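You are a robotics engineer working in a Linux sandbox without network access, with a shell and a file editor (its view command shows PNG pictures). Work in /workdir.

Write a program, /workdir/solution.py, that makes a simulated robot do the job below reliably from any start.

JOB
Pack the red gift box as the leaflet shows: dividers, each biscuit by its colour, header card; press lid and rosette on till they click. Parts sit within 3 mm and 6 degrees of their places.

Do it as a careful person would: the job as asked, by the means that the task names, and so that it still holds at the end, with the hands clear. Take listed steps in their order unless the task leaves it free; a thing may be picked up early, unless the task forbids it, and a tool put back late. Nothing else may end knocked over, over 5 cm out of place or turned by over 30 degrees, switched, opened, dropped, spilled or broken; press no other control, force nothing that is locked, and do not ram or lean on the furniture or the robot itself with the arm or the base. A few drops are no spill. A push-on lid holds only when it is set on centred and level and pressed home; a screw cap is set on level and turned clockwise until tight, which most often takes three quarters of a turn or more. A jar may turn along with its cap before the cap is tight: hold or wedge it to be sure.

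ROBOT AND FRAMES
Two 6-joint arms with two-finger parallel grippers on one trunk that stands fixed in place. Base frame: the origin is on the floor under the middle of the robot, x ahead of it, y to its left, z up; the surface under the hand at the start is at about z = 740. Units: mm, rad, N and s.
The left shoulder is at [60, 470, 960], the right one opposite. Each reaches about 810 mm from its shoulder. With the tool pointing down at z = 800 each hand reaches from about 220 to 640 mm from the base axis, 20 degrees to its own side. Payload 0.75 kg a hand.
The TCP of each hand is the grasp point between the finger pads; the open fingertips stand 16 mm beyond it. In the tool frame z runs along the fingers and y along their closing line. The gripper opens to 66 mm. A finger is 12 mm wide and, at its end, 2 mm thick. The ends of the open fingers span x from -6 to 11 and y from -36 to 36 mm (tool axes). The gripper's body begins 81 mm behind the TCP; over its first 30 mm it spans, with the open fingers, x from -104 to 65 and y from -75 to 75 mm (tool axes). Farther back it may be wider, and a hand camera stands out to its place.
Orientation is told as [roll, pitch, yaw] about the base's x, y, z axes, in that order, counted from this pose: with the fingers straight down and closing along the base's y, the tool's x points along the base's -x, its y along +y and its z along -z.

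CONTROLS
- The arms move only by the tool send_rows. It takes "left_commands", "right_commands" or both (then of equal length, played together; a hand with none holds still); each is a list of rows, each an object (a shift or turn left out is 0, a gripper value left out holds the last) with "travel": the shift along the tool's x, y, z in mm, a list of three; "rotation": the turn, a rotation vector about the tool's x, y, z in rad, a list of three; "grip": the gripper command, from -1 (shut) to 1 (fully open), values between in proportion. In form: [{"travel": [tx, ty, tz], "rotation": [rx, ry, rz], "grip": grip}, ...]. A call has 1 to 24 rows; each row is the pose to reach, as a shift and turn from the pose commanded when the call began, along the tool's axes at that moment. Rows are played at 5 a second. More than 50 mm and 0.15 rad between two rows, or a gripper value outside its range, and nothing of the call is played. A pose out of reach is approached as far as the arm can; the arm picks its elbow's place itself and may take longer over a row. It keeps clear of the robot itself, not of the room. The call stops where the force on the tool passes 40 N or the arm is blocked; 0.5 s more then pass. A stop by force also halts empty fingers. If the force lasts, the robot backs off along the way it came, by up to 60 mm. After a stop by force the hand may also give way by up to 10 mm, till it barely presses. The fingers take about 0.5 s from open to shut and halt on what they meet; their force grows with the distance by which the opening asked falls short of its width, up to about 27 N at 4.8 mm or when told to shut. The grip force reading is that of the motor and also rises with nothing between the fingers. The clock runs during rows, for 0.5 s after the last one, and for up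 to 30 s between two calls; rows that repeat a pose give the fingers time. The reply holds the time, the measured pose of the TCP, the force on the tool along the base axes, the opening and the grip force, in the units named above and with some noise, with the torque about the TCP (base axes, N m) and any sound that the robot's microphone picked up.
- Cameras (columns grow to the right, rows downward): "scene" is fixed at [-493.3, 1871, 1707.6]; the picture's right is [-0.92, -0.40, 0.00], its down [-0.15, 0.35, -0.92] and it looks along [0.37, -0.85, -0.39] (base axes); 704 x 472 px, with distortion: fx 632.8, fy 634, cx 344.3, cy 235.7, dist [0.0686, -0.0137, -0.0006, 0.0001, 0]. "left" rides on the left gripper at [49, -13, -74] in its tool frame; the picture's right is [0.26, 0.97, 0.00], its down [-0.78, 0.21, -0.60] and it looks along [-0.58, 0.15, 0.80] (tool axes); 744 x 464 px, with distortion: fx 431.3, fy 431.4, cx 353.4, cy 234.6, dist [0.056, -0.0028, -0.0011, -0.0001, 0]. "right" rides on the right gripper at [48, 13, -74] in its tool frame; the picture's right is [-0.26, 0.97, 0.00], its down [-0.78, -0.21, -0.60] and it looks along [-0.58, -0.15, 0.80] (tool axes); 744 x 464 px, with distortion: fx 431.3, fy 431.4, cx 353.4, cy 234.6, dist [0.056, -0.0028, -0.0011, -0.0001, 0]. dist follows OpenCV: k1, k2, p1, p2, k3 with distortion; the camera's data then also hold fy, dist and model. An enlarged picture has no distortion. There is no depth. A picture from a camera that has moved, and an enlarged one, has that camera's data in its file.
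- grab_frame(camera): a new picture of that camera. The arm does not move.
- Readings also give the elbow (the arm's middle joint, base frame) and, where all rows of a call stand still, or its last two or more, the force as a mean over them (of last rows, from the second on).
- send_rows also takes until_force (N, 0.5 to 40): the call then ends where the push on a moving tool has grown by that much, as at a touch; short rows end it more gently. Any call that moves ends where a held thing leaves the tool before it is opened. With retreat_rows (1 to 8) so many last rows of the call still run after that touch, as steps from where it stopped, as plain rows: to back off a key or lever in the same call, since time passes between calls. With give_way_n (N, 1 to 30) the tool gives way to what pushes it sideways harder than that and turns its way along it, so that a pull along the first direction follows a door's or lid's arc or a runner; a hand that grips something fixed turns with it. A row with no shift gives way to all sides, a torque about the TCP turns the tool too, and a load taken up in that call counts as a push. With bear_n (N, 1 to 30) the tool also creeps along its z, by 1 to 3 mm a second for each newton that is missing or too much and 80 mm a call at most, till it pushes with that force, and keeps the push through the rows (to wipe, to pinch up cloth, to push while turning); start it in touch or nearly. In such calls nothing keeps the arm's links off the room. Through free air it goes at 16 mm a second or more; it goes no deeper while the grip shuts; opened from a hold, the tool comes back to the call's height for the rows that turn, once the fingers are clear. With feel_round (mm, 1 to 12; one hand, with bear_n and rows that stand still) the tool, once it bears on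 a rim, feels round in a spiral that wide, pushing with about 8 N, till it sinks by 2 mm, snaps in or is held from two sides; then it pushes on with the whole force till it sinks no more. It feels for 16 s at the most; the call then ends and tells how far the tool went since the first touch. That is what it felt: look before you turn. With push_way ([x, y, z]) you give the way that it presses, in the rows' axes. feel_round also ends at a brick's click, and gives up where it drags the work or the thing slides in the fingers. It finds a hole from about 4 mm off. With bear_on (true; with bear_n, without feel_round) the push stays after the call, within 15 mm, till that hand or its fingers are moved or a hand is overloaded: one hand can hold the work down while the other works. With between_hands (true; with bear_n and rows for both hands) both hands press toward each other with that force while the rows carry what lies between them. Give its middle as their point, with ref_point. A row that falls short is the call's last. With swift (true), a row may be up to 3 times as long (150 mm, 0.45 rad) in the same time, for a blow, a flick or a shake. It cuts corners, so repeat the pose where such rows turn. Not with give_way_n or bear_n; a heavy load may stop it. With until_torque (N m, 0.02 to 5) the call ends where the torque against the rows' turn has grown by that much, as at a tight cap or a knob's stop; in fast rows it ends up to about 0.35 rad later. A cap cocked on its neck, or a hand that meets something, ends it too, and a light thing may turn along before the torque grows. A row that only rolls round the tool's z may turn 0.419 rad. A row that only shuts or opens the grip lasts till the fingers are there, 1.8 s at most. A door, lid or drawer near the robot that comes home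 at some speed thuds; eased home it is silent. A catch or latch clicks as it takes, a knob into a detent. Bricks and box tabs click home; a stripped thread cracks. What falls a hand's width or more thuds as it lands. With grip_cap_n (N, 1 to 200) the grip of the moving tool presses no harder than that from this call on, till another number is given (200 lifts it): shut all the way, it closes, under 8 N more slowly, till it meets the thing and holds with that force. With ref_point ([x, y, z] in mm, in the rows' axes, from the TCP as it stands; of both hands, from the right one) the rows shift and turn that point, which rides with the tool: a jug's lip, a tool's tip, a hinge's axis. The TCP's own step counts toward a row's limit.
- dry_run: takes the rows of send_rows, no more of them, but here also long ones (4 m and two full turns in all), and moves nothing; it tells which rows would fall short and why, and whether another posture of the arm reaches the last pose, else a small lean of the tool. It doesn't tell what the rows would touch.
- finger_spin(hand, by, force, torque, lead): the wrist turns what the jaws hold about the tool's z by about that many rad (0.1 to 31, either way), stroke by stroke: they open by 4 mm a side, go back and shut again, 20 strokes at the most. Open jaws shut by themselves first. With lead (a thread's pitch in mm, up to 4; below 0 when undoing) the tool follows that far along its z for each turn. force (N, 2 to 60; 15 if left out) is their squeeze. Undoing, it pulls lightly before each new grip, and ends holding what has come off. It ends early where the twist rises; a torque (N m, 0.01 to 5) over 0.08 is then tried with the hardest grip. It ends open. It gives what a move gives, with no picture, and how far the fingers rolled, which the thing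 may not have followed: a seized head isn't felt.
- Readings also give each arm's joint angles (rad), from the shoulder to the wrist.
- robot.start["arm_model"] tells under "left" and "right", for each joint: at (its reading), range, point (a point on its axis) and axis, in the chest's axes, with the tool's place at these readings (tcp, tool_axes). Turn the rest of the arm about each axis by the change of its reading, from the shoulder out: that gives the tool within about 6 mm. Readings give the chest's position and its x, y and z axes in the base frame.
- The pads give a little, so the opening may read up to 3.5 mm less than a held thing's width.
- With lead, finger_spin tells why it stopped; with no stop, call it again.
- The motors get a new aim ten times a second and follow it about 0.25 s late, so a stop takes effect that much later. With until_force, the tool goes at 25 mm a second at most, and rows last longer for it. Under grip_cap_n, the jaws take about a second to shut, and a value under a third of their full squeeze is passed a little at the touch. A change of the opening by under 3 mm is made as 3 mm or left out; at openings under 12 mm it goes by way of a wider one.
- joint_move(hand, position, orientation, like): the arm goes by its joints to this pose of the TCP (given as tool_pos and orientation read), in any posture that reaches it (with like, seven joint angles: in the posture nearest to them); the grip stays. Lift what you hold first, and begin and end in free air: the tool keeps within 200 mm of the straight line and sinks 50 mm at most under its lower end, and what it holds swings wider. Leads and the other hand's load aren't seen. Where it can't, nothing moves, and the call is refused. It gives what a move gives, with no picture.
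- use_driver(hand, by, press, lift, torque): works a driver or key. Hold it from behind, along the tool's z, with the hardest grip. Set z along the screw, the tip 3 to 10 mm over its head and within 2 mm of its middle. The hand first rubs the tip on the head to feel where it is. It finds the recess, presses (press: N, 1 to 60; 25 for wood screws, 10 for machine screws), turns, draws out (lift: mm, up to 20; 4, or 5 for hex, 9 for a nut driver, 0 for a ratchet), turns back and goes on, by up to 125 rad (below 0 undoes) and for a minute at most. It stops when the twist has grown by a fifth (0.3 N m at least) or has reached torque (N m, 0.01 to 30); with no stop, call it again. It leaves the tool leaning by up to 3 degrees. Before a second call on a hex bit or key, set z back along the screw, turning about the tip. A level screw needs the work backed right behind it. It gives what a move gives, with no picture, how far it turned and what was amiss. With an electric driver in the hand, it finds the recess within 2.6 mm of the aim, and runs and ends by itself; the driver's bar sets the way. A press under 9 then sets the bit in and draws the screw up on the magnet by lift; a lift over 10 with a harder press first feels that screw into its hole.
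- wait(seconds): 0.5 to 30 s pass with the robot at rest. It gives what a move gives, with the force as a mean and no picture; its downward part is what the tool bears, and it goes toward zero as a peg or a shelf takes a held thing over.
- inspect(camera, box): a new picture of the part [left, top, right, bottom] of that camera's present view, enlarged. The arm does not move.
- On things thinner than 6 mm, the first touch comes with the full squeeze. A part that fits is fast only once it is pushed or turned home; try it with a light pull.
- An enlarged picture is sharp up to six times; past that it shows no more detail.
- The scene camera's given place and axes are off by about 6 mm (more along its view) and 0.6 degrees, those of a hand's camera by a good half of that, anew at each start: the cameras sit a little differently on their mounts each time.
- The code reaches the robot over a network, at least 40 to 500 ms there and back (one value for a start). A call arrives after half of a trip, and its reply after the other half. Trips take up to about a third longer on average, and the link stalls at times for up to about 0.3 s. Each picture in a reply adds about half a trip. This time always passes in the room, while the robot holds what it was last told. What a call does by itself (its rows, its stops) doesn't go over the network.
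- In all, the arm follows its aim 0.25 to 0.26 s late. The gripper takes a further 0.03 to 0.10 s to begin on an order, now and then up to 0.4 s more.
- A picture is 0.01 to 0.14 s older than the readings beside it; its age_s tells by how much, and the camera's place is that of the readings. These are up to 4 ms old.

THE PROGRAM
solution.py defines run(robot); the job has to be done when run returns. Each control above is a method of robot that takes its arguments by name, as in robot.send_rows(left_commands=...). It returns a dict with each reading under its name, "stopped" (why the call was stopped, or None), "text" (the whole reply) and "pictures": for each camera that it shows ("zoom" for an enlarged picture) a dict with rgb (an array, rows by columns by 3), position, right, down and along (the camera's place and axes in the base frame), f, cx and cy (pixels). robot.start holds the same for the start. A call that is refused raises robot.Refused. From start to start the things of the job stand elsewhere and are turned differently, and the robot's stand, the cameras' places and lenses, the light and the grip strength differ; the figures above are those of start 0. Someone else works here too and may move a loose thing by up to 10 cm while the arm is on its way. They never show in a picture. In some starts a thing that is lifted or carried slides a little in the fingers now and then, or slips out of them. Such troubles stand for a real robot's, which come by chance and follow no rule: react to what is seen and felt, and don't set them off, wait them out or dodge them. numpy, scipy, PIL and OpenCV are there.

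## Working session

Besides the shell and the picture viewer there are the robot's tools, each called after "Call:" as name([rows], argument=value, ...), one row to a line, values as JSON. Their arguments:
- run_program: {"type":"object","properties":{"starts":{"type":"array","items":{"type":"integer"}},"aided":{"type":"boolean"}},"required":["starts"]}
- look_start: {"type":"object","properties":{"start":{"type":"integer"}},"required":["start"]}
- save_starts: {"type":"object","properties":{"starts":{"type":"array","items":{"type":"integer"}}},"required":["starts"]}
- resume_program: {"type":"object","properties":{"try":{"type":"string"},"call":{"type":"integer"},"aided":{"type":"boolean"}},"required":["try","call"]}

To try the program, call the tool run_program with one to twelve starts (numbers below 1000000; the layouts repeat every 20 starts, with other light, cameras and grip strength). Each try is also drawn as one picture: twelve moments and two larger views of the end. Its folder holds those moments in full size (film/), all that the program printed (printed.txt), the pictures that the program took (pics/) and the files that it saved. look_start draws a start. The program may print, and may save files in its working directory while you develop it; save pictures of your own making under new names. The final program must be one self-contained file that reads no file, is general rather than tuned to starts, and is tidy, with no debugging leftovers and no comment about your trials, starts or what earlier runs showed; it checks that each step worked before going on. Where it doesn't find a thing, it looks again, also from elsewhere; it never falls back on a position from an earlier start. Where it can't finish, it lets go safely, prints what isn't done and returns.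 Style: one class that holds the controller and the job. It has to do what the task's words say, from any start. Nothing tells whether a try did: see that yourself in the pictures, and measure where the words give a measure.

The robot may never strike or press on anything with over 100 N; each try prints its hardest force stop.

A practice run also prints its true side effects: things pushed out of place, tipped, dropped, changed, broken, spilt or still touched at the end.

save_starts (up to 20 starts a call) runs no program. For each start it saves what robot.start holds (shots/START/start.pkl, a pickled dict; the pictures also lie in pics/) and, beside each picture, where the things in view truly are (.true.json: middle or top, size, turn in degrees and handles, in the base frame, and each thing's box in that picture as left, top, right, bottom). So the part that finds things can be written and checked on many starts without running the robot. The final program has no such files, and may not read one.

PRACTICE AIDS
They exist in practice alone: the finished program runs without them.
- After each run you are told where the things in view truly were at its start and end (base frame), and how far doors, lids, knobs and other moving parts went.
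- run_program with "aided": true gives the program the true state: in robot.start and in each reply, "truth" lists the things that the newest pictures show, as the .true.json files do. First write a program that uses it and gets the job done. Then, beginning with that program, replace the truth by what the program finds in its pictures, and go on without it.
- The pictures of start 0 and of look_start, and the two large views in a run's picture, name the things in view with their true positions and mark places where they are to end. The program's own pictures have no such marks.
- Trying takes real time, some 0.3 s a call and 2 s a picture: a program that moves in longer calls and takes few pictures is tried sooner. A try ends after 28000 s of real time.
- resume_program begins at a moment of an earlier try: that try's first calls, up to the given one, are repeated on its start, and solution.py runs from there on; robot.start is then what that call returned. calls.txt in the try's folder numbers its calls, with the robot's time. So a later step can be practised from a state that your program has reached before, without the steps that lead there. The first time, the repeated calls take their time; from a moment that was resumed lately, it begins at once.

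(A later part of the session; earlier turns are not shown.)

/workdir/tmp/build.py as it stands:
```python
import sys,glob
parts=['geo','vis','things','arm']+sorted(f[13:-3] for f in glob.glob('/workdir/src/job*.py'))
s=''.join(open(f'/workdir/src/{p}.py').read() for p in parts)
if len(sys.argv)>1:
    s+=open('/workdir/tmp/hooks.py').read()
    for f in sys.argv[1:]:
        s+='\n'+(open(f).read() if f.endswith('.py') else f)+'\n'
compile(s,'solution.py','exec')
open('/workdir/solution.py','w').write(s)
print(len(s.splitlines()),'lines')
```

Call:
run_program(starts=[2000,2001,2002,2003,2004,2005,2006,2007,2008,2009,2010,2011], aided=false)

```text
start 2000: the program ran to its end; ended at 1622 s after 830 calls; force stops 0; side effects: none; picture: runs/055_start2000/film.png
truly, at the start (base frame, mm): long divider middle [364.0, -300.0, 762.0], turned -90.0 degrees; long divider middle [396.0, -300.0, 762.0], turned -90.0 degrees; short divider middle [268.0, -300.0, 762.0], turned -90.0 degrees; short divider middle [300.0, -300.0, 762.0], turned -90.0 degrees; short divider middle [332.0, -300.0, 762.0], turned -90.0 degrees; iced biscuit middle [391.0, 292.0, 752.0], turned -143.0 degrees; iced biscuit middle [314.0, 166.0, 752.0], turned -48.0 degrees; iced biscuit middle [318.0, 232.0, 752.0], turned -31.0 degrees; iced biscuit middle [331.0, 367.0, 752.0], turned 30.0 degrees; iced biscuit middle [387.0, 227.0, 752.0], turned 22.0 degrees; iced biscuit middle [397.0, 358.0, 752.0], turned 159.0 degrees; iced biscuit middle [325.0, 298.0, 752.0], turned -50.0 degrees; iced biscuit middle [451.0, 220.0, 752.0], turned -97.0 degrees; iced biscuit middle [459.0, 284.0, 752.0], turned 123.0 degrees; iced biscuit middle [377.0, 158.0, 752.0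], turned -117.0 degrees; iced biscuit middle [445.0, 152.0, 752.0], turned -125.0 degrees
truly, at the end (base frame, mm): long divider middle [464.0, -55.0, 758.0], turned -90.0 degrees; long divider middle [416.0, -55.0, 758.0], turned -90.0 degrees; short divider middle [440.0, -103.0, 758.0], turned -180.0 degrees; short divider middle [440.0, -55.0, 758.0], turned -180.0 degrees; short divider middle [440.0, -7.0, 758.0], turned -180.0 degrees; iced biscuit middle [393.0, 16.0, 752.0], turned -158.0 degrees; iced biscuit middle [392.0, -31.0, 752.0], turned -48.0 degrees; iced biscuit middle [440.0, -30.0, 752.0], turned -31.0 degrees; iced biscuit middle [392.0, -126.0, 752.0], turned -15.0 degrees; iced biscuit middle [488.0, -127.0, 752.0], turned -7.0 degrees; iced biscuit middle [488.0, 17.0, 752.0], turned 129.0 degrees; iced biscuit middle [488.0, -31.0, 752.0], turned 55.0 degrees; iced biscuit middle [440.0, -126.0, 752.0], turned -127.0 degrees; iced biscuit middle [393.0, -79.0, 752.0], turned 92.0 degrees; iced biscuit middle [440.0, -78.0, 752.0], turned -133.0 degrees; iced biscuit middle [488.0, -79.0, 752.0], turned -140.0 degrees
The box is packed.

start 2001: the program ran to its end; ended at 1889 s after 863 calls; force stops 0; side effects: none; picture: runs/055_start2001/film.png
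truly, at the start (base frame, mm): long divider middle [364.0, -350.0, 762.0], turned -90.0 degrees; long divider middle [396.0, -350.0, 762.0], turned -90.0 degrees; short divider middle [268.0, -350.0, 762.0], turned -90.0 degrees; short divider middle [300.0, -350.0, 762.0], turned -90.0 degrees; short divider middle [332.0, -350.0, 762.0], turned -90.0 degrees; iced biscuit middle [412.0, 250.0, 752.0], turned -120.0 degrees; iced biscuit middle [390.0, 104.0, 752.0], turned -25.0 degrees; iced biscuit middle [368.0, 166.0, 752.0], turned -8.0 degrees; iced biscuit middle [326.0, 295.0, 752.0], turned 54.0 degrees; iced biscuit middle [433.0, 189.0, 752.0], turned 45.0 degrees; iced biscuit middle [391.0, 313.0, 752.0], turned -178.0 degrees; iced biscuit middle [348.0, 229.0, 752.0], turned -27.0 degrees; iced biscuit middle [494.0, 208.0, 752.0], turned -73.0 degrees; iced biscuit middle [476.0, 270.0, 752.0], turned 146.0 degrees; iced biscuit middle [451.0, 121.0, 752.0], turned -94.0 degrees; iced biscuit middle [516.0, 142.0, 752.0], turned -102.0 degrees
truly, at the end (base frame, mm): long divider middle [466.0, -106.0, 758.0], turned -90.0 degrees; long divider middle [418.0, -106.0, 758.0], turned -90.0 degrees; short divider middle [442.0, -154.0, 758.0], turned 180.0 degrees; short divider middle [442.0, -57.0, 758.0], turned 180.0 degrees; short divider middle [442.0, -106.0, 758.0], turned 180.0 degrees; iced biscuit middle [395.0, -34.0, 752.0], turned -135.0 degrees; iced biscuit middle [393.0, -82.0, 752.0], turned -25.0 degrees; iced biscuit middle [492.0, -34.0, 752.0], turned 6.0 degrees; iced biscuit middle [394.0, -178.0, 752.0], turned -22.0 degrees; iced biscuit middle [491.0, -178.0, 752.0], turned 0.0 degrees; iced biscuit middle [394.0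, -130.0, 752.0], turned 122.0 degrees; iced biscuit middle [443.0, -129.0, 752.0], turned -73.0 degrees; iced biscuit middle [442.0, -178.0, 752.0], turned -135.0 degrees; iced biscuit middle [442.0, -82.0, 752.0], turned 116.0 degrees; iced biscuit middle [491.0, -82.0, 752.0], turned -110.0 degrees; iced biscuit middle [491.0, -129.0, 752.0], turned -117.0 degrees
The box is packed.

start 2002: the program ran to its end; ended at 1587 s after 751 calls; force stops 0; side effects: none; picture: runs/055_start2002/film.png
truly, at the start (base frame, mm): long divider middle [364.0, -200.0, 762.0], turned -90.0 degrees; long divider middle [396.0, -200.0, 762.0], turned -90.0 degrees; short divider middle [268.0, -200.0, 762.0], turned -90.0 degrees; short divider middle [300.0, -200.0, 762.0], turned -90.0 degrees; short divider middle [332.0, -200.0, 762.0], turned -90.0 degrees; iced biscuit middle [372.0, 402.0, 752.0], turned -127.0 degrees; iced biscuit middle [331.0, 259.0, 752.0], turned -33.0 degrees; iced biscuit middle [318.0, 324.0, 752.0], turned -16.0 degrees; iced biscuit middle [294.0, 458.0, 752.0], turned 46.0 degrees; iced biscuit middle [386.0, 338.0, 752.0], turned 37.0 degrees; iced biscuit middle [360.0, 466.0, 752.0], turned 174.0 degrees; iced biscuit middle [307.0, 389.0, 752.0], turned -34.0 degrees; iced biscuit middle [449.0, 348.0, 752.0], turned -81.0 degrees; iced biscuit middle [439.0, 412.0, 752.0], turned 138.0 degrees; iced biscuit middle [394.0, 268.0, 752.0], turned -102.0 degrees; iced biscuit middle [461.0, 281.0, 752.0], turned -110.0 degrees
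truly, at the end (base frame, mm): long divider middle [416.0, 44.0, 758.0], turned -90.0 degrees; long divider middle [464.0, 44.0, 758.0], turned -90.0 degrees; short divider middle [440.0, -4.0, 758.0], turned -180.0 degrees; short divider middle [440.0, 92.0, 758.0], turned 0.0 degrees; short divider middle [440.0, 44.0, 758.0], turned -180.0 degrees; iced biscuit middle [393.0, 116.0, 752.0], turned -173.0 degrees; iced biscuit middle [392.0, 67.0, 752.0], turned -47.0 degrees; iced biscuit middle [392.0, 19.0, 752.0], turned -30.0 degrees; iced biscuit middle [441.0, 20.0, 752.0], turned 0.0 degrees; iced biscuit middle [440.0, 116.0, 752.0], turned 22.0 degrees; iced biscuit middle [440.0, 67.0, 752.0], turned 129.0 degrees; iced biscuit middle [489.0, 68.0, 752.0], turned -64.0 degrees; iced biscuit middle [489.0, 20.0, 752.0], turned -112.0 degrees; iced biscuit middle [488.0, 115.0, 752.0], turned 108.0 degrees; iced biscuit middle [392.0, -29.0, 752.0], turned -118.0 degrees; iced biscuit middle [440.0, -28.0, 752.0], turned -124.0 degrees
The box is packed.

start 2003: the program ran to its end; ended at 1680 s after 782 calls; force stops 0; side effects: none; picture: runs/055_start2003/film.png
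truly, at the start (base frame, mm): long divider middle [364.0, -350.0, 762.0], turned -90.0 degrees; long divider middle [396.0, -350.0, 762.0], turned -90.0 degrees; short divider middle [268.0, -350.0, 762.0], turned -90.0 degrees; short divider middle [300.0, -350.0, 762.0], turned -90.0 degrees; short divider middle [332.0, -350.0, 762.0], turned -90.0 degrees; iced biscuit middle [381.0, 205.0, 752.0], turned -128.0 degrees; iced biscuit middle [339.0, 63.0, 752.0], turned -33.0 degrees; iced biscuit middle [326.0, 128.0, 752.0], turned -16.0 degrees; iced biscuit middle [303.0, 262.0, 752.0], turned 45.0 degrees; iced biscuit middle [394.0, 142.0, 752.0], turned 37.0 degrees; iced biscuit middle [369.0, 270.0, 752.0], turned 174.0 degrees; iced biscuit middle [316.0, 193.0, 752.0], turned -35.0 degrees; iced biscuit middle [457.0, 152.0, 752.0], turned -82.0 degrees; iced biscuit middle [448.0, 216.0, 752.0], turned 138.0 degrees; iced biscuit middle [403.0, 72.0, 752.0], turned -102.0 degrees; iced biscuit middle [469.0, 84.0, 752.0], turned -110.0 degrees
truly, at the end (base frame, mm): long divider middle [468.0, -105.0, 758.0], turned -90.0 degrees; long divider middle [419.0, -105.0, 758.0], turned -90.0 degrees; short divider middle [443.0, -153.0, 758.0], turned -180.0 degrees; short divider middle [443.0, -57.0, 758.0], turned -180.0 degrees; short divider middle [443.0, -105.0, 758.0], turned 180.0 degrees; iced biscuit middle [396.0, -34.0, 752.0], turned -127.0 degrees; iced biscuit middle [394.0, -80.0, 752.0], turned -47.0 degrees; iced biscuit middle [395.0, -130.0, 752.0], turned -31.0 degrees; iced biscuit middle [444.0, -129.0, 752.0], turned 30.0 degrees; iced biscuit middle [492.0, -177.0, 752.0], turned 23.0 degrees; iced biscuit middle [492.0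, -32.0, 752.0], turned 69.0 degrees; iced biscuit middle [492.0, -81.0, 752.0], turned -65.0 degrees; iced biscuit middle [444.0, -177.0, 752.0], turned -96.0 degrees; iced biscuit middle [444.0, -83.0, 752.0], turned 139.0 degrees; iced biscuit middle [395.0, -178.0, 752.0], turned -117.0 degrees; iced biscuit middle [492.0, -129.0, 752.0], turned -125.0 degrees
The box is packed.

start 2004: the program ran to its end; ended at 1532 s after 787 calls; force stops 0; side effects: none; picture: runs/055_start2004/film.png
truly, at the start (base frame, mm): long divider middle [364.0, -300.0, 762.0], turned -90.0 degrees; long divider middle [396.0, -300.0, 762.0], turned -90.0 degrees; short divider middle [268.0, -300.0, 762.0], turned -90.0 degrees; short divider middle [300.0, -300.0, 762.0], turned -90.0 degrees; short divider middle [332.0, -300.0, 762.0], turned -90.0 degrees; iced biscuit middle [353.0, 272.0, 752.0], turned -130.0 degrees; iced biscuit middle [306.0, 132.0, 752.0], turned -35.0 degrees; iced biscuit middle [295.0, 197.0, 752.0], turned -18.0 degrees; iced biscuit middle [277.0, 332.0, 752.0], turned 43.0 degrees; iced biscuit middle [364.0, 208.0, 752.0], turned 35.0 degrees; iced biscuit middle [344.0, 337.0, 752.0], turned 172.0 degrees; iced biscuit middle [287.0, 263.0, 752.0], turned -37.0 degrees; iced biscuit middle [427.0, 215.0, 752.0], turned -84.0 degrees; iced biscuit middle [420.0, 280.0, 752.0], turned 136.0 degrees; iced biscuit middle [369.0, 138.0, 752.0], turned -105.0 degrees; iced biscuit middle [436.0, 147.0, 752.0], turned -112.0 degrees
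truly, at the end (base frame, mm): long divider middle [419.0, -53.0, 758.0], turned -90.0 degrees; long divider middle [467.0, -53.0, 758.0], turned -90.0 degrees; short divider middle [443.0, -101.0, 758.0], turned -180.0 degrees; short divider middle [443.0, -53.0, 758.0], turned -180.0 degrees; short divider middle [443.0, -5.0, 758.0], turned -180.0 degrees; iced biscuit middle [396.0, 19.0, 752.0], turned -145.0 degrees; iced biscuit middle [492.0, -125.0, 752.0], turned -50.0 degrees; iced biscuit middle [443.0, -29.0, 752.0], turned -33.0 degrees; iced biscuit middle [490.0, -29.0, 752.0], turned 149.0 degrees; iced biscuit middle [395.0, -30.0, 752.0], turned 35.0 degrees; iced biscuit middle [491.0, 21.0, 752.0], turned -174.0 degrees; iced biscuit middle [443.0, -125.0, 752.0], turned 172.0 degrees; iced biscuit middle [395.0, -78.0, 752.0], turned 121.0 degrees; iced biscuit middle [443.0, -77.0, 752.0], turned -120.0 degrees; iced biscuit middle [492.0, -76.0, 752.0], turned 143.0 degrees; iced biscuit middle [443.0, 19.0, 752.0], turned -98.0 degrees
The box is packed.

start 2005: the program ran to its end; ended at 1857 s after 884 calls; force stops 0; side effects: none; picture: runs/055_start2005/film.png
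truly, at the start (base frame, mm): long divider middle [364.0, -350.0, 762.0], turned -90.0 degrees; long divider middle [396.0, -350.0, 762.0], turned -90.0 degrees; short divider middle [268.0, -350.0, 762.0], turned -90.0 degrees; short divider middle [300.0, -350.0, 762.0], turned -90.0 degrees; short divider middle [332.0, -350.0, 762.0], turned -90.0 degrees; iced biscuit middle [404.0, 256.0, 752.0], turned -142.0 degrees; iced biscuit middle [329.0, 129.0, 752.0], turned -47.0 degrees; iced biscuit middle [332.0, 195.0, 752.0], turned -30.0 degrees; iced biscuit middle [342.0, 330.0, 752.0], turned 31.0 degrees; iced biscuit middle [401.0, 192.0, 752.0], turned 23.0 degrees; iced biscuit middle [408.0, 322.0, 752.0], turned 160.0 degrees; iced biscuit middle [337.0, 261.0, 752.0], turned -49.0 degrees; iced biscuit middle [465.0, 186.0, 752.0], turned -96.0 degrees; iced biscuit middle [471.0, 250.0, 752.0], turned 124.0 degrees; iced biscuit middle [392.0, 122.0, 752.0], turned -116.0 degrees; iced biscuit middle [460.0, 117.0, 752.0], turned -124.0 degrees
truly, at the end (base frame, mm): long divider middle [465.0, -105.0, 758.0], turned -90.0 degrees; long divider middle [417.0, -105.0, 758.0], turned -90.0 degrees; short divider middle [441.0, -153.0, 758.0], turned -180.0 degrees; short divider middle [441.0, -57.0, 758.0], turned 180.0 degrees; short divider middle [441.0, -105.0, 758.0], turned -180.0 degrees; iced biscuit middle [393.0, -33.0, 752.0], turned -155.0 degrees; iced biscuit middle [393.0, -81.0, 752.0], turned -61.0 degrees; iced biscuit middle [490.0, -33.0, 752.0], turned -119.0 degrees; iced biscuit middle [395.0, -176.0, 752.0], turned -7.0 degrees; iced biscuit middle [490.0, -177.0, 752.0], turned -25.0 degrees; iced biscuit middle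 [393.0, -129.0, 752.0], turned 85.0 degrees; iced biscuit middle [489.0, -82.0, 752.0], turned -72.0 degrees; iced biscuit middle [442.0, -177.0, 752.0], turned -155.0 degrees; iced biscuit middle [440.0, -82.0, 752.0], turned 94.0 degrees; iced biscuit middle [441.0, -131.0, 752.0], turned 138.0 degrees; iced biscuit middle [489.0, -129.0, 752.0], turned 177.0 degrees
The box is packed.

start 2006: the program ran to its end; ended at 1695 s after 866 calls; force stops 0; side effects: none; picture: runs/055_start2006/film.png
truly, at the start (base frame, mm): long divider middle [464.0, -300.0, 762.0], turned -90.0 degrees; long divider middle [496.0, -300.0, 762.0], turned -90.0 degrees; short divider middle [368.0, -300.0, 762.0], turned -90.0 degrees; short divider middle [400.0, -300.0, 762.0], turned -90.0 degrees; short divider middle [432.0, -300.0, 762.0], turned -90.0 degrees; iced biscuit middle [472.0, 256.0, 752.0], turned -147.0 degrees; iced biscuit middle [386.0, 135.0, 752.0], turned -52.0 degrees; iced biscuit middle [394.0, 200.0, 752.0], turned -35.0 degrees; iced biscuit middle [416.0, 335.0, 752.0], turned 27.0 degrees; iced biscuit middle [463.0, 191.0, 752.0], turned 18.0 degrees; iced biscuit middle [482.0, 321.0, 752.0], turned 155.0 degrees; iced biscuit middle [406.0, 266.0, 752.0], turned -54.0 degrees; iced biscuit middle [526.0, 180.0, 752.0], turned -101.0 degrees; iced biscuit middle [538.0, 244.0, 752.0], turned 119.0 degrees; iced biscuit middle [448.0, 122.0, 752.0], turned -121.0 degrees; iced biscuit middle [515.0, 112.0, 752.0], turned -129.0 degrees
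truly, at the end (base frame, mm): long divider middle [516.0, -57.0, 758.0], turned -90.0 degrees; long divider middle [564.0, -56.0, 758.0], turned -90.0 degrees; short divider middle [540.0, -56.0, 758.0], turned 180.0 degrees; short divider middle [540.0, -105.0, 758.0], turned 180.0 degrees; short divider middle [540.0, -9.0, 758.0], turned 0.0 degrees; iced biscuit middle [494.0, 15.0, 752.0], turned -161.0 degrees; iced biscuit middle [589.0, -128.0, 752.0], turned -65.0 degrees; iced biscuit middle [493.0, -80.0, 752.0], turned -64.0 degrees; iced biscuit middle [494.0, -129.0, 752.0], turned 43.0 degrees; iced biscuit middle [543.0, 14.0, 752.0], turned 3.0 degrees; iced biscuit middle [591.0, 17.0, 752.0], turned -130.0 degrees; iced biscuit middle [541.0, -80.0, 752.0], turned -23.0 degrees; iced biscuit middle [541.0, -128.0, 752.0], turned -71.0 degrees; iced biscuit middle [542.0, -33.0, 752.0], turned 164.0 degrees; iced biscuit middle [590.0, -33.0, 752.0], turned -107.0 degrees; iced biscuit middle [590.0, -80.0, 752.0], turned -114.0 degrees
The box is packed.

start 2007: the program ran to its end; ended at 1747 s after 867 calls; force stops 0; side effects: none; picture: runs/055_start2007/film.png
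truly, at the start (base frame, mm): long divider middle [414.0, -250.0, 762.0], turned -90.0 degrees; long divider middle [446.0, -250.0, 762.0], turned -90.0 degrees; short divider middle [318.0, -250.0, 762.0], turned -90.0 degrees; short divider middle [350.0, -250.0, 762.0], turned -90.0 degrees; short divider middle [382.0, -250.0, 762.0], turned -90.0 degrees; iced biscuit middle [501.0, 345.0, 752.0], turned -136.0 degrees; iced biscuit middle [440.0, 210.0, 752.0], turned -41.0 degrees; iced biscuit middle [436.0, 276.0, 752.0], turned -24.0 degrees; iced biscuit middle [431.0, 412.0, 752.0], turned 38.0 degrees; iced biscuit middle [506.0, 280.0, 752.0], turned 29.0 degrees; iced biscuit middle [498.0, 411.0, 752.0], turned 166.0 degrees; iced biscuit middle [435.0, 342.0, 752.0], turned -43.0 degrees; iced biscuit middle [569.0, 281.0, 752.0], turned -89.0 degrees; iced biscuit middle [569.0, 346.0, 752.0], turned 130.0 degrees; iced biscuit middle [504.0, 210.0, 752.0], turned -110.0 degrees; iced biscuit middle [572.0, 213.0, 752.0], turned -118.0 degrees
truly, at the end (base frame, mm): long divider middle [467.0, -3.0, 758.0], turned -90.0 degrees; long divider middle [515.0, -3.0, 758.0], turned -90.0 degrees; short divider middle [490.0, 46.0, 758.0], turned -180.0 degrees; short divider middle [490.0, -50.0, 758.0], turned 180.0 degrees; short divider middle [490.0, -2.0, 758.0], turned -180.0 degrees; iced biscuit middle [444.0, 67.0, 752.0], turned -165.0 degrees; iced biscuit middle [443.0, 18.0, 752.0], turned -56.0 degrees; iced biscuit middle [443.0, -30.0, 752.0], turned -34.0 degrees; iced biscuit middle [540.0, 18.0, 752.0], turned 97.0 degrees; iced biscuit middle [492.0, 66.0, 752.0], turned 15.0 degrees; iced biscuit middle [490.0, 19.0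, 752.0], turned 121.0 degrees; iced biscuit middle [490.0, -29.0, 752.0], turned 32.0 degrees; iced biscuit middle [539.0, -29.0, 752.0], turned -135.0 degrees; iced biscuit middle [541.0, 66.0, 752.0], turned 100.0 degrees; iced biscuit middle [444.0, -77.0, 752.0], turned -123.0 degrees; iced biscuit middle [491.0, -77.0, 752.0], turned -148.0 degrees
Trouble: the right arm cannot reach along its way
Trouble: the right arm cannot reach its goal
Trouble: the right arm cannot reach its goal
The box is packed.

start 2008: the program ran to its end; ended at 1701 s after 914 calls; force stops 1, the hardest at 40 N; side effects: none; picture: runs/055_start2008/film.png
truly, at the start (base frame, mm): long divider middle [414.0, -250.0, 762.0], turned -90.0 degrees; long divider middle [446.0, -250.0, 762.0], turned -90.0 degrees; short divider middle [318.0, -250.0, 762.0], turned -90.0 degrees; short divider middle [350.0, -250.0, 762.0], turned -90.0 degrees; short divider middle [382.0, -250.0, 762.0], turned -90.0 degrees; iced biscuit middle [432.0, 318.0, 752.0], turned -150.0 degrees; iced biscuit middle [339.0, 203.0, 752.0], turned -55.0 degrees; iced biscuit middle [352.0, 267.0, 752.0], turned -38.0 degrees; iced biscuit middle [382.0, 400.0, 752.0], turned 23.0 degrees; iced biscuit middle [420.0, 254.0, 752.0], turned 15.0 degrees; iced biscuit middle [446.0, 382.0, 752.0], turned 151.0 degrees; iced biscuit middle [367.0, 332.0, 752.0], turned -57.0 degrees; iced biscuit middle [482.0, 239.0, 752.0], turned -104.0 degrees; iced biscuit middle [498.0, 301.0, 752.0], turned 115.0 degrees; iced biscuit middle [401.0, 186.0, 752.0], turned -125.0 degrees; iced biscuit middle [467.0, 172.0, 752.0], turned -133.0 degrees
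truly, at the end (base frame, mm): long divider middle [467.0, -6.0, 758.0], turned -90.0 degrees; long divider middle [516.0, -6.0, 758.0], turned -90.0 degrees; short divider middle [491.0, 42.0, 758.0], turned -180.0 degrees; short divider middle [491.0, -6.0, 758.0], turned -180.0 degrees; short divider middle [492.0, -54.0, 758.0], turned -180.0 degrees; iced biscuit middle [443.0, 66.0, 752.0], turned -166.0 degrees; iced biscuit middle [443.0, 18.0, 752.0], turned -60.0 degrees; iced biscuit middle [540.0, 66.0, 752.0], turned -28.0 degrees; iced biscuit middle [541.0, 18.0, 752.0], turned 95.0 degrees; iced biscuit middle [492.0, 66.0, 752.0], turned 0.0 degrees; iced biscuit middle [443.0, -30.0, 752.0], turned 120.0 degrees; iced biscuit middle [492.0, -29.0, 752.0], turned 32.0 degrees; iced biscuit middle [539.0, -28.0, 752.0], turned -30.0 degrees; iced biscuit middle [491.0, 18.0, 752.0], turned 100.0 degrees; iced biscuit middle [442.0, -78.0, 752.0], turned -110.0 degrees; iced biscuit middle [490.0, -78.0, 752.0], turned -58.0 degrees
The box is packed.

start 2009: the program ran to its end; ended at 1404 s after 762 calls; force stops 0; side effects: none; picture: runs/055_start2009/film.png
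truly, at the start (base frame, mm): long divider middle [364.0, -300.0, 762.0], turned -90.0 degrees; long divider middle [396.0, -300.0, 762.0], turned -90.0 degrees; short divider middle [268.0, -300.0, 762.0], turned -90.0 degrees; short divider middle [300.0, -300.0, 762.0], turned -90.0 degrees; short divider middle [332.0, -300.0, 762.0], turned -90.0 degrees; iced biscuit middle [391.0, 292.0, 752.0], turned -152.0 degrees; iced biscuit middle [294.0, 179.0, 752.0], turned -57.0 degrees; iced biscuit middle [309.0, 243.0, 752.0], turned -40.0 degrees; iced biscuit middle [342.0, 375.0, 752.0], turned 21.0 degrees; iced biscuit middle [377.0, 228.0, 752.0], turned 13.0 degrees; iced biscuit middle [406.0, 356.0, 752.0], turned 150.0 degrees; iced biscuit middle [326.0, 307.0, 752.0], turned -59.0 degrees; iced biscuit middle [438.0, 211.0, 752.0], turned -106.0 degrees; iced biscuit middle [456.0, 273.0, 752.0], turned 114.0 degrees; iced biscuit middle [355.0, 161.0, 752.0], turned -126.0 degrees; iced biscuit middle [421.0, 145.0, 752.0], turned -134.0 degrees
truly, at the end (base frame, mm): long divider middle [466.0, -56.0, 758.0], turned -90.0 degrees; long divider middle [417.0, -56.0, 758.0], turned -90.0 degrees; short divider middle [441.0, -104.0, 758.0], turned 180.0 degrees; short divider middle [441.0, -56.0, 758.0], turned -180.0 degrees; short divider middle [441.0, -7.0, 758.0], turned 180.0 degrees; iced biscuit middle [393.0, 16.0, 752.0], turned -166.0 degrees; iced biscuit middle [441.0, 16.0, 752.0], turned -41.0 degrees; iced biscuit middle [488.0, 17.0, 752.0], turned -10.0 degrees; iced biscuit middle [393.0, -129.0, 752.0], turned -21.0 degrees; iced biscuit middle [393.0, -33.0, 752.0], turned 13.0 degrees; iced biscuit middle [392.0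, -81.0, 752.0], turned 120.0 degrees; iced biscuit middle [489.0, -31.0, 752.0], turned 47.0 degrees; iced biscuit middle [441.0, -128.0, 752.0], turned -135.0 degrees; iced biscuit middle [440.0, -33.0, 752.0], turned 100.0 degrees; iced biscuit middle [442.0, -79.0, 752.0], turned -51.0 degrees; iced biscuit middle [490.0, -79.0, 752.0], turned -150.0 degrees
The box is packed.

start 2010: the program ran to its end; ended at 1919 s after 867 calls; force stops 0; side effects: none; picture: runs/055_start2010/film.png
truly, at the start (base frame, mm): long divider middle [364.0, -400.0, 762.0], turned -90.0 degrees; long divider middle [396.0, -400.0, 762.0], turned -90.0 degrees; short divider middle [268.0, -400.0, 762.0], turned -90.0 degrees; short divider middle [300.0, -400.0, 762.0], turned -90.0 degrees; short divider middle [332.0, -400.0, 762.0], turned -90.0 degrees; iced biscuit middle [420.0, 199.0, 752.0], turned -127.0 degrees; iced biscuit middle [380.0, 56.0, 752.0], turned -32.0 degrees; iced biscuit middle [366.0, 120.0, 752.0], turned -15.0 degrees; iced biscuit middle [341.0, 254.0, 752.0], turned 46.0 degrees; iced biscuit middle [434.0, 135.0, 752.0], turned 38.0 degrees; iced biscuit middle [407.0, 263.0, 752.0], turned 175.0 degrees; iced biscuit middle [355.0, 185.0, 752.0], turned -34.0 degrees; iced biscuit middle [497.0, 146.0, 752.0], turned -81.0 degrees; iced biscuit middle [487.0, 210.0, 752.0], turned 139.0 degrees; iced biscuit middle [443.0, 65.0, 752.0], turned -101.0 degrees; iced biscuit middle [510.0, 78.0, 752.0], turned -109.0 degrees
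truly, at the end (base frame, mm): long divider middle [467.0, -156.0, 758.0], turned -90.0 degrees; long divider middle [419.0, -156.0, 758.0], turned -90.0 degrees; short divider middle [443.0, -203.0, 758.0], turned -180.0 degrees; short divider middle [443.0, -108.0, 758.0], turned -180.0 degrees; short divider middle [443.0, -156.0, 758.0], turned 180.0 degrees; iced biscuit middle [445.0, -228.0, 752.0], turned -172.0 degrees; iced biscuit middle [394.0, -132.0, 752.0], turned -47.0 degrees; iced biscuit middle [394.0, -181.0, 752.0], turned -30.0 degrees; iced biscuit middle [444.0, -180.0, 752.0], turned 1.0 degrees; iced biscuit middle [445.0, -84.0, 752.0], turned 38.0 degrees; iced biscuit middle [444.0, -131.0, 752.0], turned 129.0 degrees; iced biscuit middle [491.0, -132.0, 752.0], turned -63.0 degrees; iced biscuit middle [396.0, -82.0, 752.0], turned -96.0 degrees; iced biscuit middle [491.0, -84.0, 752.0], turned 93.0 degrees; iced biscuit middle [396.0, -229.0, 752.0], turned -116.0 degrees; iced biscuit middle [492.0, -179.0, 752.0], turned -139.0 degrees
The box is packed.

start 2011: the program ran to its end; ended at 1471 s after 720 calls; force stops 0; side effects: none; picture: runs/055_start2011/film.png
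truly, at the start (base frame, mm): long divider middle [364.0, -300.0, 762.0], turned -90.0 degrees; long divider middle [396.0, -300.0, 762.0], turned -90.0 degrees; short divider middle [268.0, -300.0, 762.0], turned -90.0 degrees; short divider middle [300.0, -300.0, 762.0], turned -90.0 degrees; short divider middle [332.0, -300.0, 762.0], turned -90.0 degrees; iced biscuit middle [460.0, 257.0, 752.0], turned -139.0 degrees; iced biscuit middle [390.0, 126.0, 752.0], turned -44.0 degrees; iced biscuit middle [390.0, 192.0, 752.0], turned -27.0 degrees; iced biscuit middle [394.0, 328.0, 752.0], turned 34.0 degrees; iced biscuit middle [460.0, 192.0, 752.0], turned 26.0 degrees; iced biscuit middle [461.0, 323.0, 752.0], turned 163.0 degrees; iced biscuit middle [393.0, 258.0, 752.0], turned -46.0 degrees; iced biscuit middle [523.0, 189.0, 752.0], turned -93.0 degrees; iced biscuit middle [527.0, 253.0, 752.0], turned 126.0 degrees; iced biscuit middle [454.0, 122.0, 752.0], turned -114.0 degrees; iced biscuit middle [521.0, 120.0, 752.0], turned -122.0 degrees
truly, at the end (base frame, mm): long divider middle [467.0, -55.0, 758.0], turned -90.0 degrees; long divider middle [419.0, -55.0, 758.0], turned -90.0 degrees; short divider middle [443.0, -103.0, 758.0], turned -180.0 degrees; short divider middle [442.0, -55.0, 758.0], turned -179.0 degrees; short divider middle [443.0, -7.0, 758.0], turned 180.0 degrees; iced biscuit middle [395.0, 16.0, 752.0], turned -154.0 degrees; iced biscuit middle [394.0, -32.0, 752.0], turned -44.0 degrees; iced biscuit middle [443.0, -31.0, 752.0], turned -27.0 degrees; iced biscuit middle [395.0, -127.0, 752.0], turned 3.0 degrees; iced biscuit middle [492.0, -127.0, 752.0], turned 10.0 degrees; iced biscuit middle [491.0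, 19.0, 752.0], turned 133.0 degrees; iced biscuit middle [491.0, -31.0, 752.0], turned -151.0 degrees; iced biscuit middle [443.0, -127.0, 752.0], turned 163.0 degrees; iced biscuit middle [394.0, -79.0, 752.0], turned 111.0 degrees; iced biscuit middle [443.0, -77.0, 752.0], turned -114.0 degrees; iced biscuit middle [491.0, -78.0, 752.0], turned -137.0 degrees
The box is packed.
```

```bash
cd /workdir && cp solution.py tmp/final_055.py && cat tmp/fin.py && ls runs/055_start2007 | head -20 && ls runs/055_start2007/film
```

```text
import sys,glob,pickle,numpy as np
sys.argv=sys.argv
exec(open('tmp/off.py').read())
def final(run):
    V,M=load(run); T=V[-1]['truth']; job=job_at(M['end'][1]); 
    # use the newest truth that lists each thing
    for v in V[::-1]:
        T=v['truth']
        if sum('divider' in t['name'] for t in T)==5 and sum('biscuit' in t['name'] for t in T)>=10: break
    B=job.box(); D=[]
    for t in T:
        if 'divider' in t['name']:
            p=carry(inverse(B),t['centre'])[:2]; D.append(p-np.array([np.sign(p[0])*24,0] if 'long' in t['name'] else [0,np.round(p[1]/48)*48]))
    e=np.mean(D,0); out=[]
    for t in T:
        if 'biscuit' in t['name']:
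            p=carry(inverse(B),t['centre'])[:2]-e; q=np.array([np.round(p[0]/48)*48,np.round((p[1]-24)/48)*48+24]); out.append((*q,*(p-q)))
    return np.array(out),np.array(D)-e,T
if __name__=='__main__':
  A=[]
  for pat in sys.argv[1:]:
    for d in sorted(glob.glob('runs/%s*'%pat)):
        if 'The box is packed' not in open(d+'/dev.txt').read(): continue
        o,D,T=final(d.split('/')[1]); n=np.hypot(o[:,2],o[:,3]); A.append(o)
        print(d,len(o),np.sort(n)[::-1][:4].round(1),'div',np.abs(D).max().round(1), 'strokes',open(d+'/dev.txt').read().count('STROKE'))
  A=np.vstack(A); n=np.hypot(A[:,2],A[:,3]); print(len(n),'rms',A[:,2:].std(0),'mean',A[:,2:].mean(0),[(t,int((n>t).sum())) for t in(1.5,2,2.5,3)])
  print(T[0],T[6])
calls.txt
film
film.png
pics
printed.txt
solution.py
00_0s.png
01_54s.png
02_109s.png
03_163s.png
04_259s.png
05_398s.png
06_612s.png
07_800s.png
08_993s.png
09_1164s.png
10_1431s.png
11_1747s.png
```

View /workdir/runs/055_start2007/film.png

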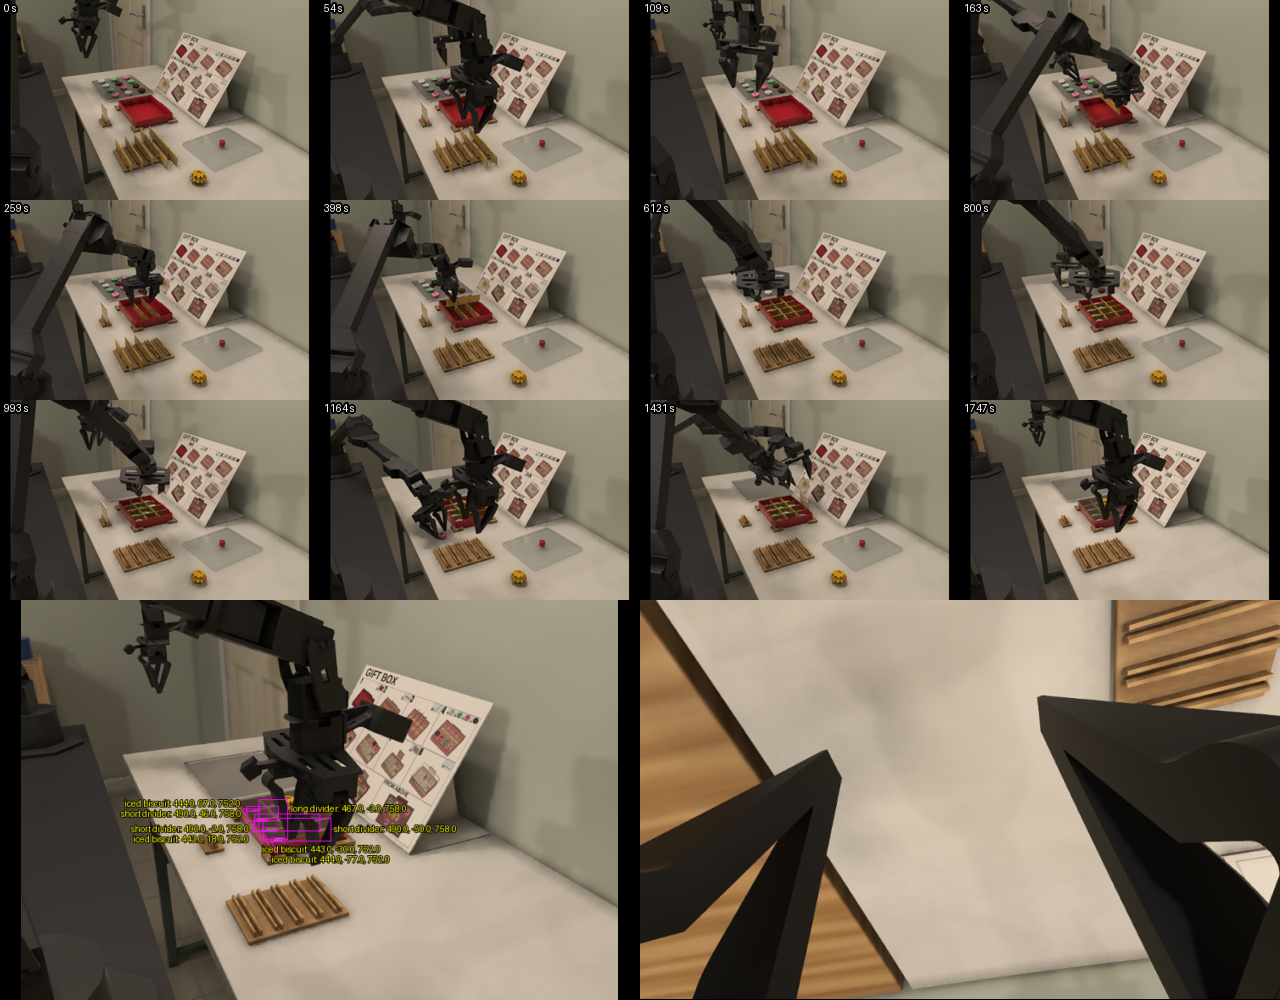

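```bash
cd /workdir && cat runs/055_start2007/printed.txt; ls runs/055_start2007/pics | tail -5; tail -5 runs/055_start2007/calls.txt | cut -c1-200
cat > tmp/ends.py <<'E'
import sys,glob,cv2,numpy as np
ims=[]
for d in sorted(glob.glob('runs/%s*'%sys.argv[1])):
    P=sorted(p for p in glob.glob(d+'/pics/*') if p.endswith(('.png','.jpg')))
    for p in P[-int(sys.argv[2]):]:
        im=cv2.resize(cv2.imread(p)[::-1,::-1],(400,250)); cv2.putText(im,d[-4:],(4,18),0,0.6,(0,255,255),2); ims.append(im)
while len(ims)%4: ims.append(0*ims[0])
cv2.imwrite('tmp/a.jpg',np.vstack([np.hstack(ims[i:i+4]) for i in range(0,len(ims),4)]),[1,88])
E
python tmp/ends.py 055 2
```

```text
Trouble: the right arm cannot reach along its way
Trouble: the right arm cannot reach its goal
Trouble: the right arm cannot reach its goal
The box is packed.
919_zoom.png
929_zoom.json
929_zoom.png
930_zoom.json
930_zoom.png
863 1736.5 s send_rows
864 1736.7 s inspect
865 1737.0 s inspect
866 1743.0 s send_rows
867 1747.2 s send_rows
```

View /workdir/tmp/a.jpg

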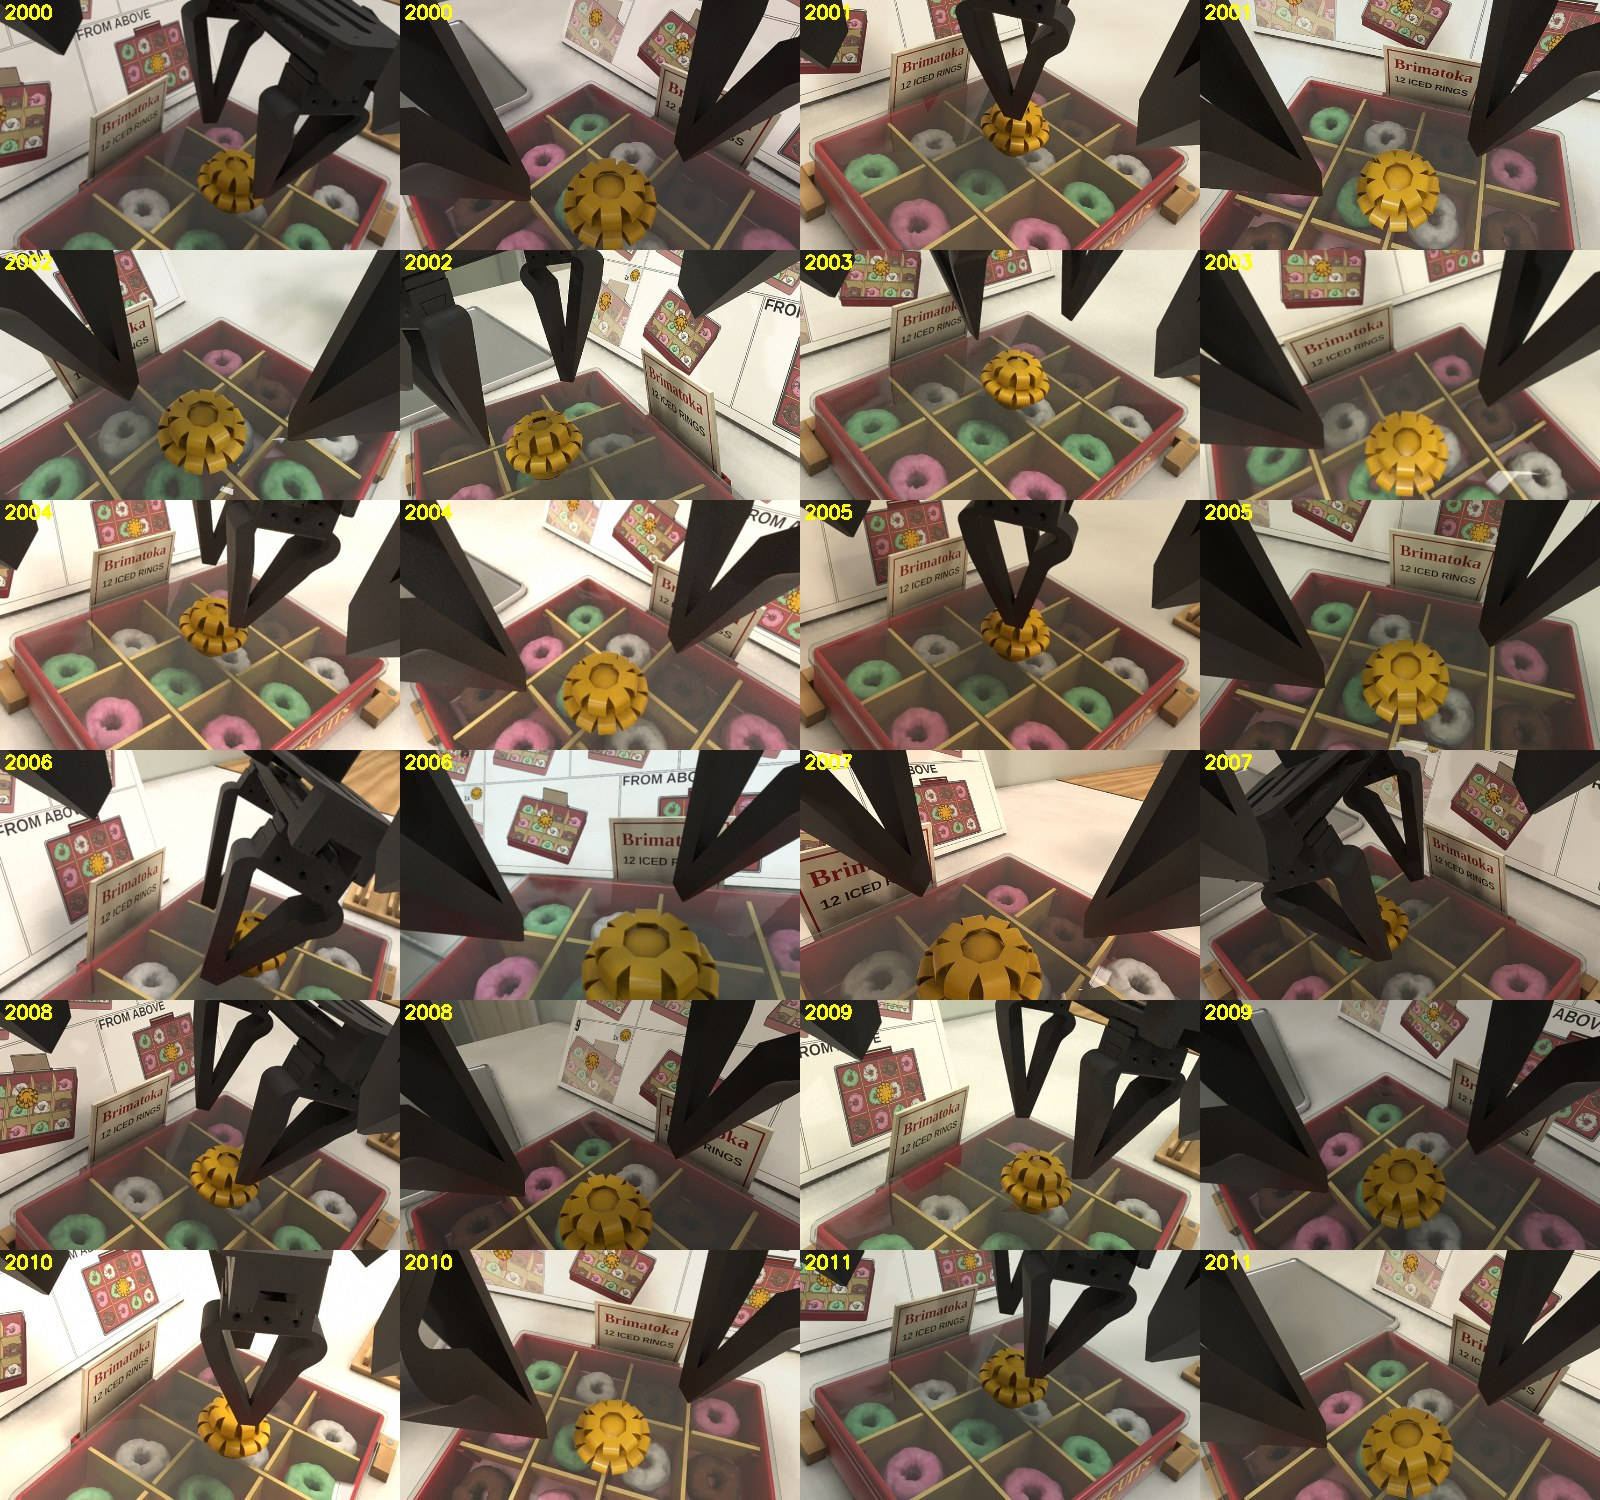

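```bash
cd /workdir && cat tmp/full.py tmp/rep.py tmp/off.py && python tmp/build.py tmp/full.py
```

```text
def run(robot): dev_run(robot, lambda job: job.work())
import sys,glob,re
for pat in sys.argv[1:]:
  for d in sorted(glob.glob('/workdir/runs/%s*'%pat)):
    try: L=open(d+'/dev.txt').read().splitlines()
    except: continue
    print('##',d.split('/')[-1],L[-1]); o=[]; step=0
    for l in L:
        if l.startswith('== mark step'): step=int(l.split()[2][4:])+1
        if 'LEFT' in l:
            m=re.search(r'LEFT (\w+).*?(True|False) \[(.*?) \|(.*?)\](.*)',l); v=[float(x) for x in m[3].split()]; t=m[5].split()[-1] if m[5].strip() else ''
            o.append('%s%s%.1f%s'%(m[1][:2],':' if m[2]=='True' else '?',sum(x*x for x in v)**.5,'/'+t if t else ''))
        elif 'SINKS' in l and 'False' in l: o.append('x')
        elif l.startswith(('Trouble','Not done')) or 'Error' in l or 'stopped:' in l and 'heard: snap' not in l: o.append('\n  <%d %s>'%(step,l.strip()[:130]))
        elif l.startswith('box'): o.append('S')
    print(' '.join(o))
# offline helpers: load a dev run
import subprocess,glob,json
_p=['geo','vis','things','arm']+sorted(f[13:-3] for f in glob.glob('/workdir/src/job*.py'))
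exec(compile(''.join(open(f'/workdir/src/{p}.py').read() for p in _p)+open('/workdir/tmp/hooks.py').read(),'lib','exec'))
_d=open('/workdir/tmp/dev.py').read()
exec(_d[_d.index('def sheet'):_d.index('def views_of')]); exec(_d[_d.index('def ortho'):_d.index('def box_model')])
def load(run):
    V,M=pickle.load(open(f'/workdir/runs/{run}/log.pkl','rb')); return V,M
def job_at(blob):
    job=GiftBoxPacker.__new__(GiftBoxPacker); restore(job,blob); job.album=[]; return job
def get_view(run,d,job):
    rgb=cv2.imread(f'/workdir/runs/{run}/view_%03d.png'%d['n'])[:,:,::-1].astype(np.float32)*np.float32(d['balance']); rgb=np.minimum(rgb,np.float32(255*min(d['balance'])))
    v=Record(rgb=rgb,focal=d['focal'],centre=d['centre'],arm=getattr(job,d['arm']),joints=d['joints'],gap=d['gap'],n=d['n'],camera=d['camera'])
    v.free=free_of_robot(v,[carry(inverse(job.mount(v.arm)),(FINGER+v.gap/2*Y)*(1,s,1)) for s in (1,-1)]); return v
def move_to(job,v):
    r={}
    for a in job.arms:
        T=forward(a,v.joints if a is v.arm else a.joints); r[a.name+'_tool_pos']=T[:3,3]; r[a.name+'_orientation']=Rotation.from_matrix(T[:3,:3]@DOWN).as_euler('xyz'); r[a.name+'_ft_force']=[0,0,0]; r[a.name+'_finger_gap']=v.gap if a is v.arm else a.gap
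    job.take(r); v.camera=job.camera(v)
def album(run,first=4):
    V,M=load(run); job=job_at(V[4]['state']); out=[]; seen={'left':0,'right':0}; q=DEV.quiet; DEV.quiet=True
    for d in V[4:]:
        v=get_view(run,d,job); move_to(job,v)
        if d['n']==4: job.box_guess=spot_box([v])[0]
        seen[d['arm']]+=job.sight_box(v,(25,16,10,6,3,1.5,1) if seen[d['arm']]<3 else (12,8,4,2,1)); v.camera=job.camera(v); out.append(v)
    st=job.state.copy()
    for a in job.arms: st[a.flex]=0
    for v in out: v.camera=job.camera(v,st)
    DEV.quiet=q
    return job,[v for v in out if v.n>=first],V
def up(im): return np.clip(im,0,255).astype(np.uint8).transpose(1,0,2)[::-1,::-1,::-1].copy()
2261 lines
```

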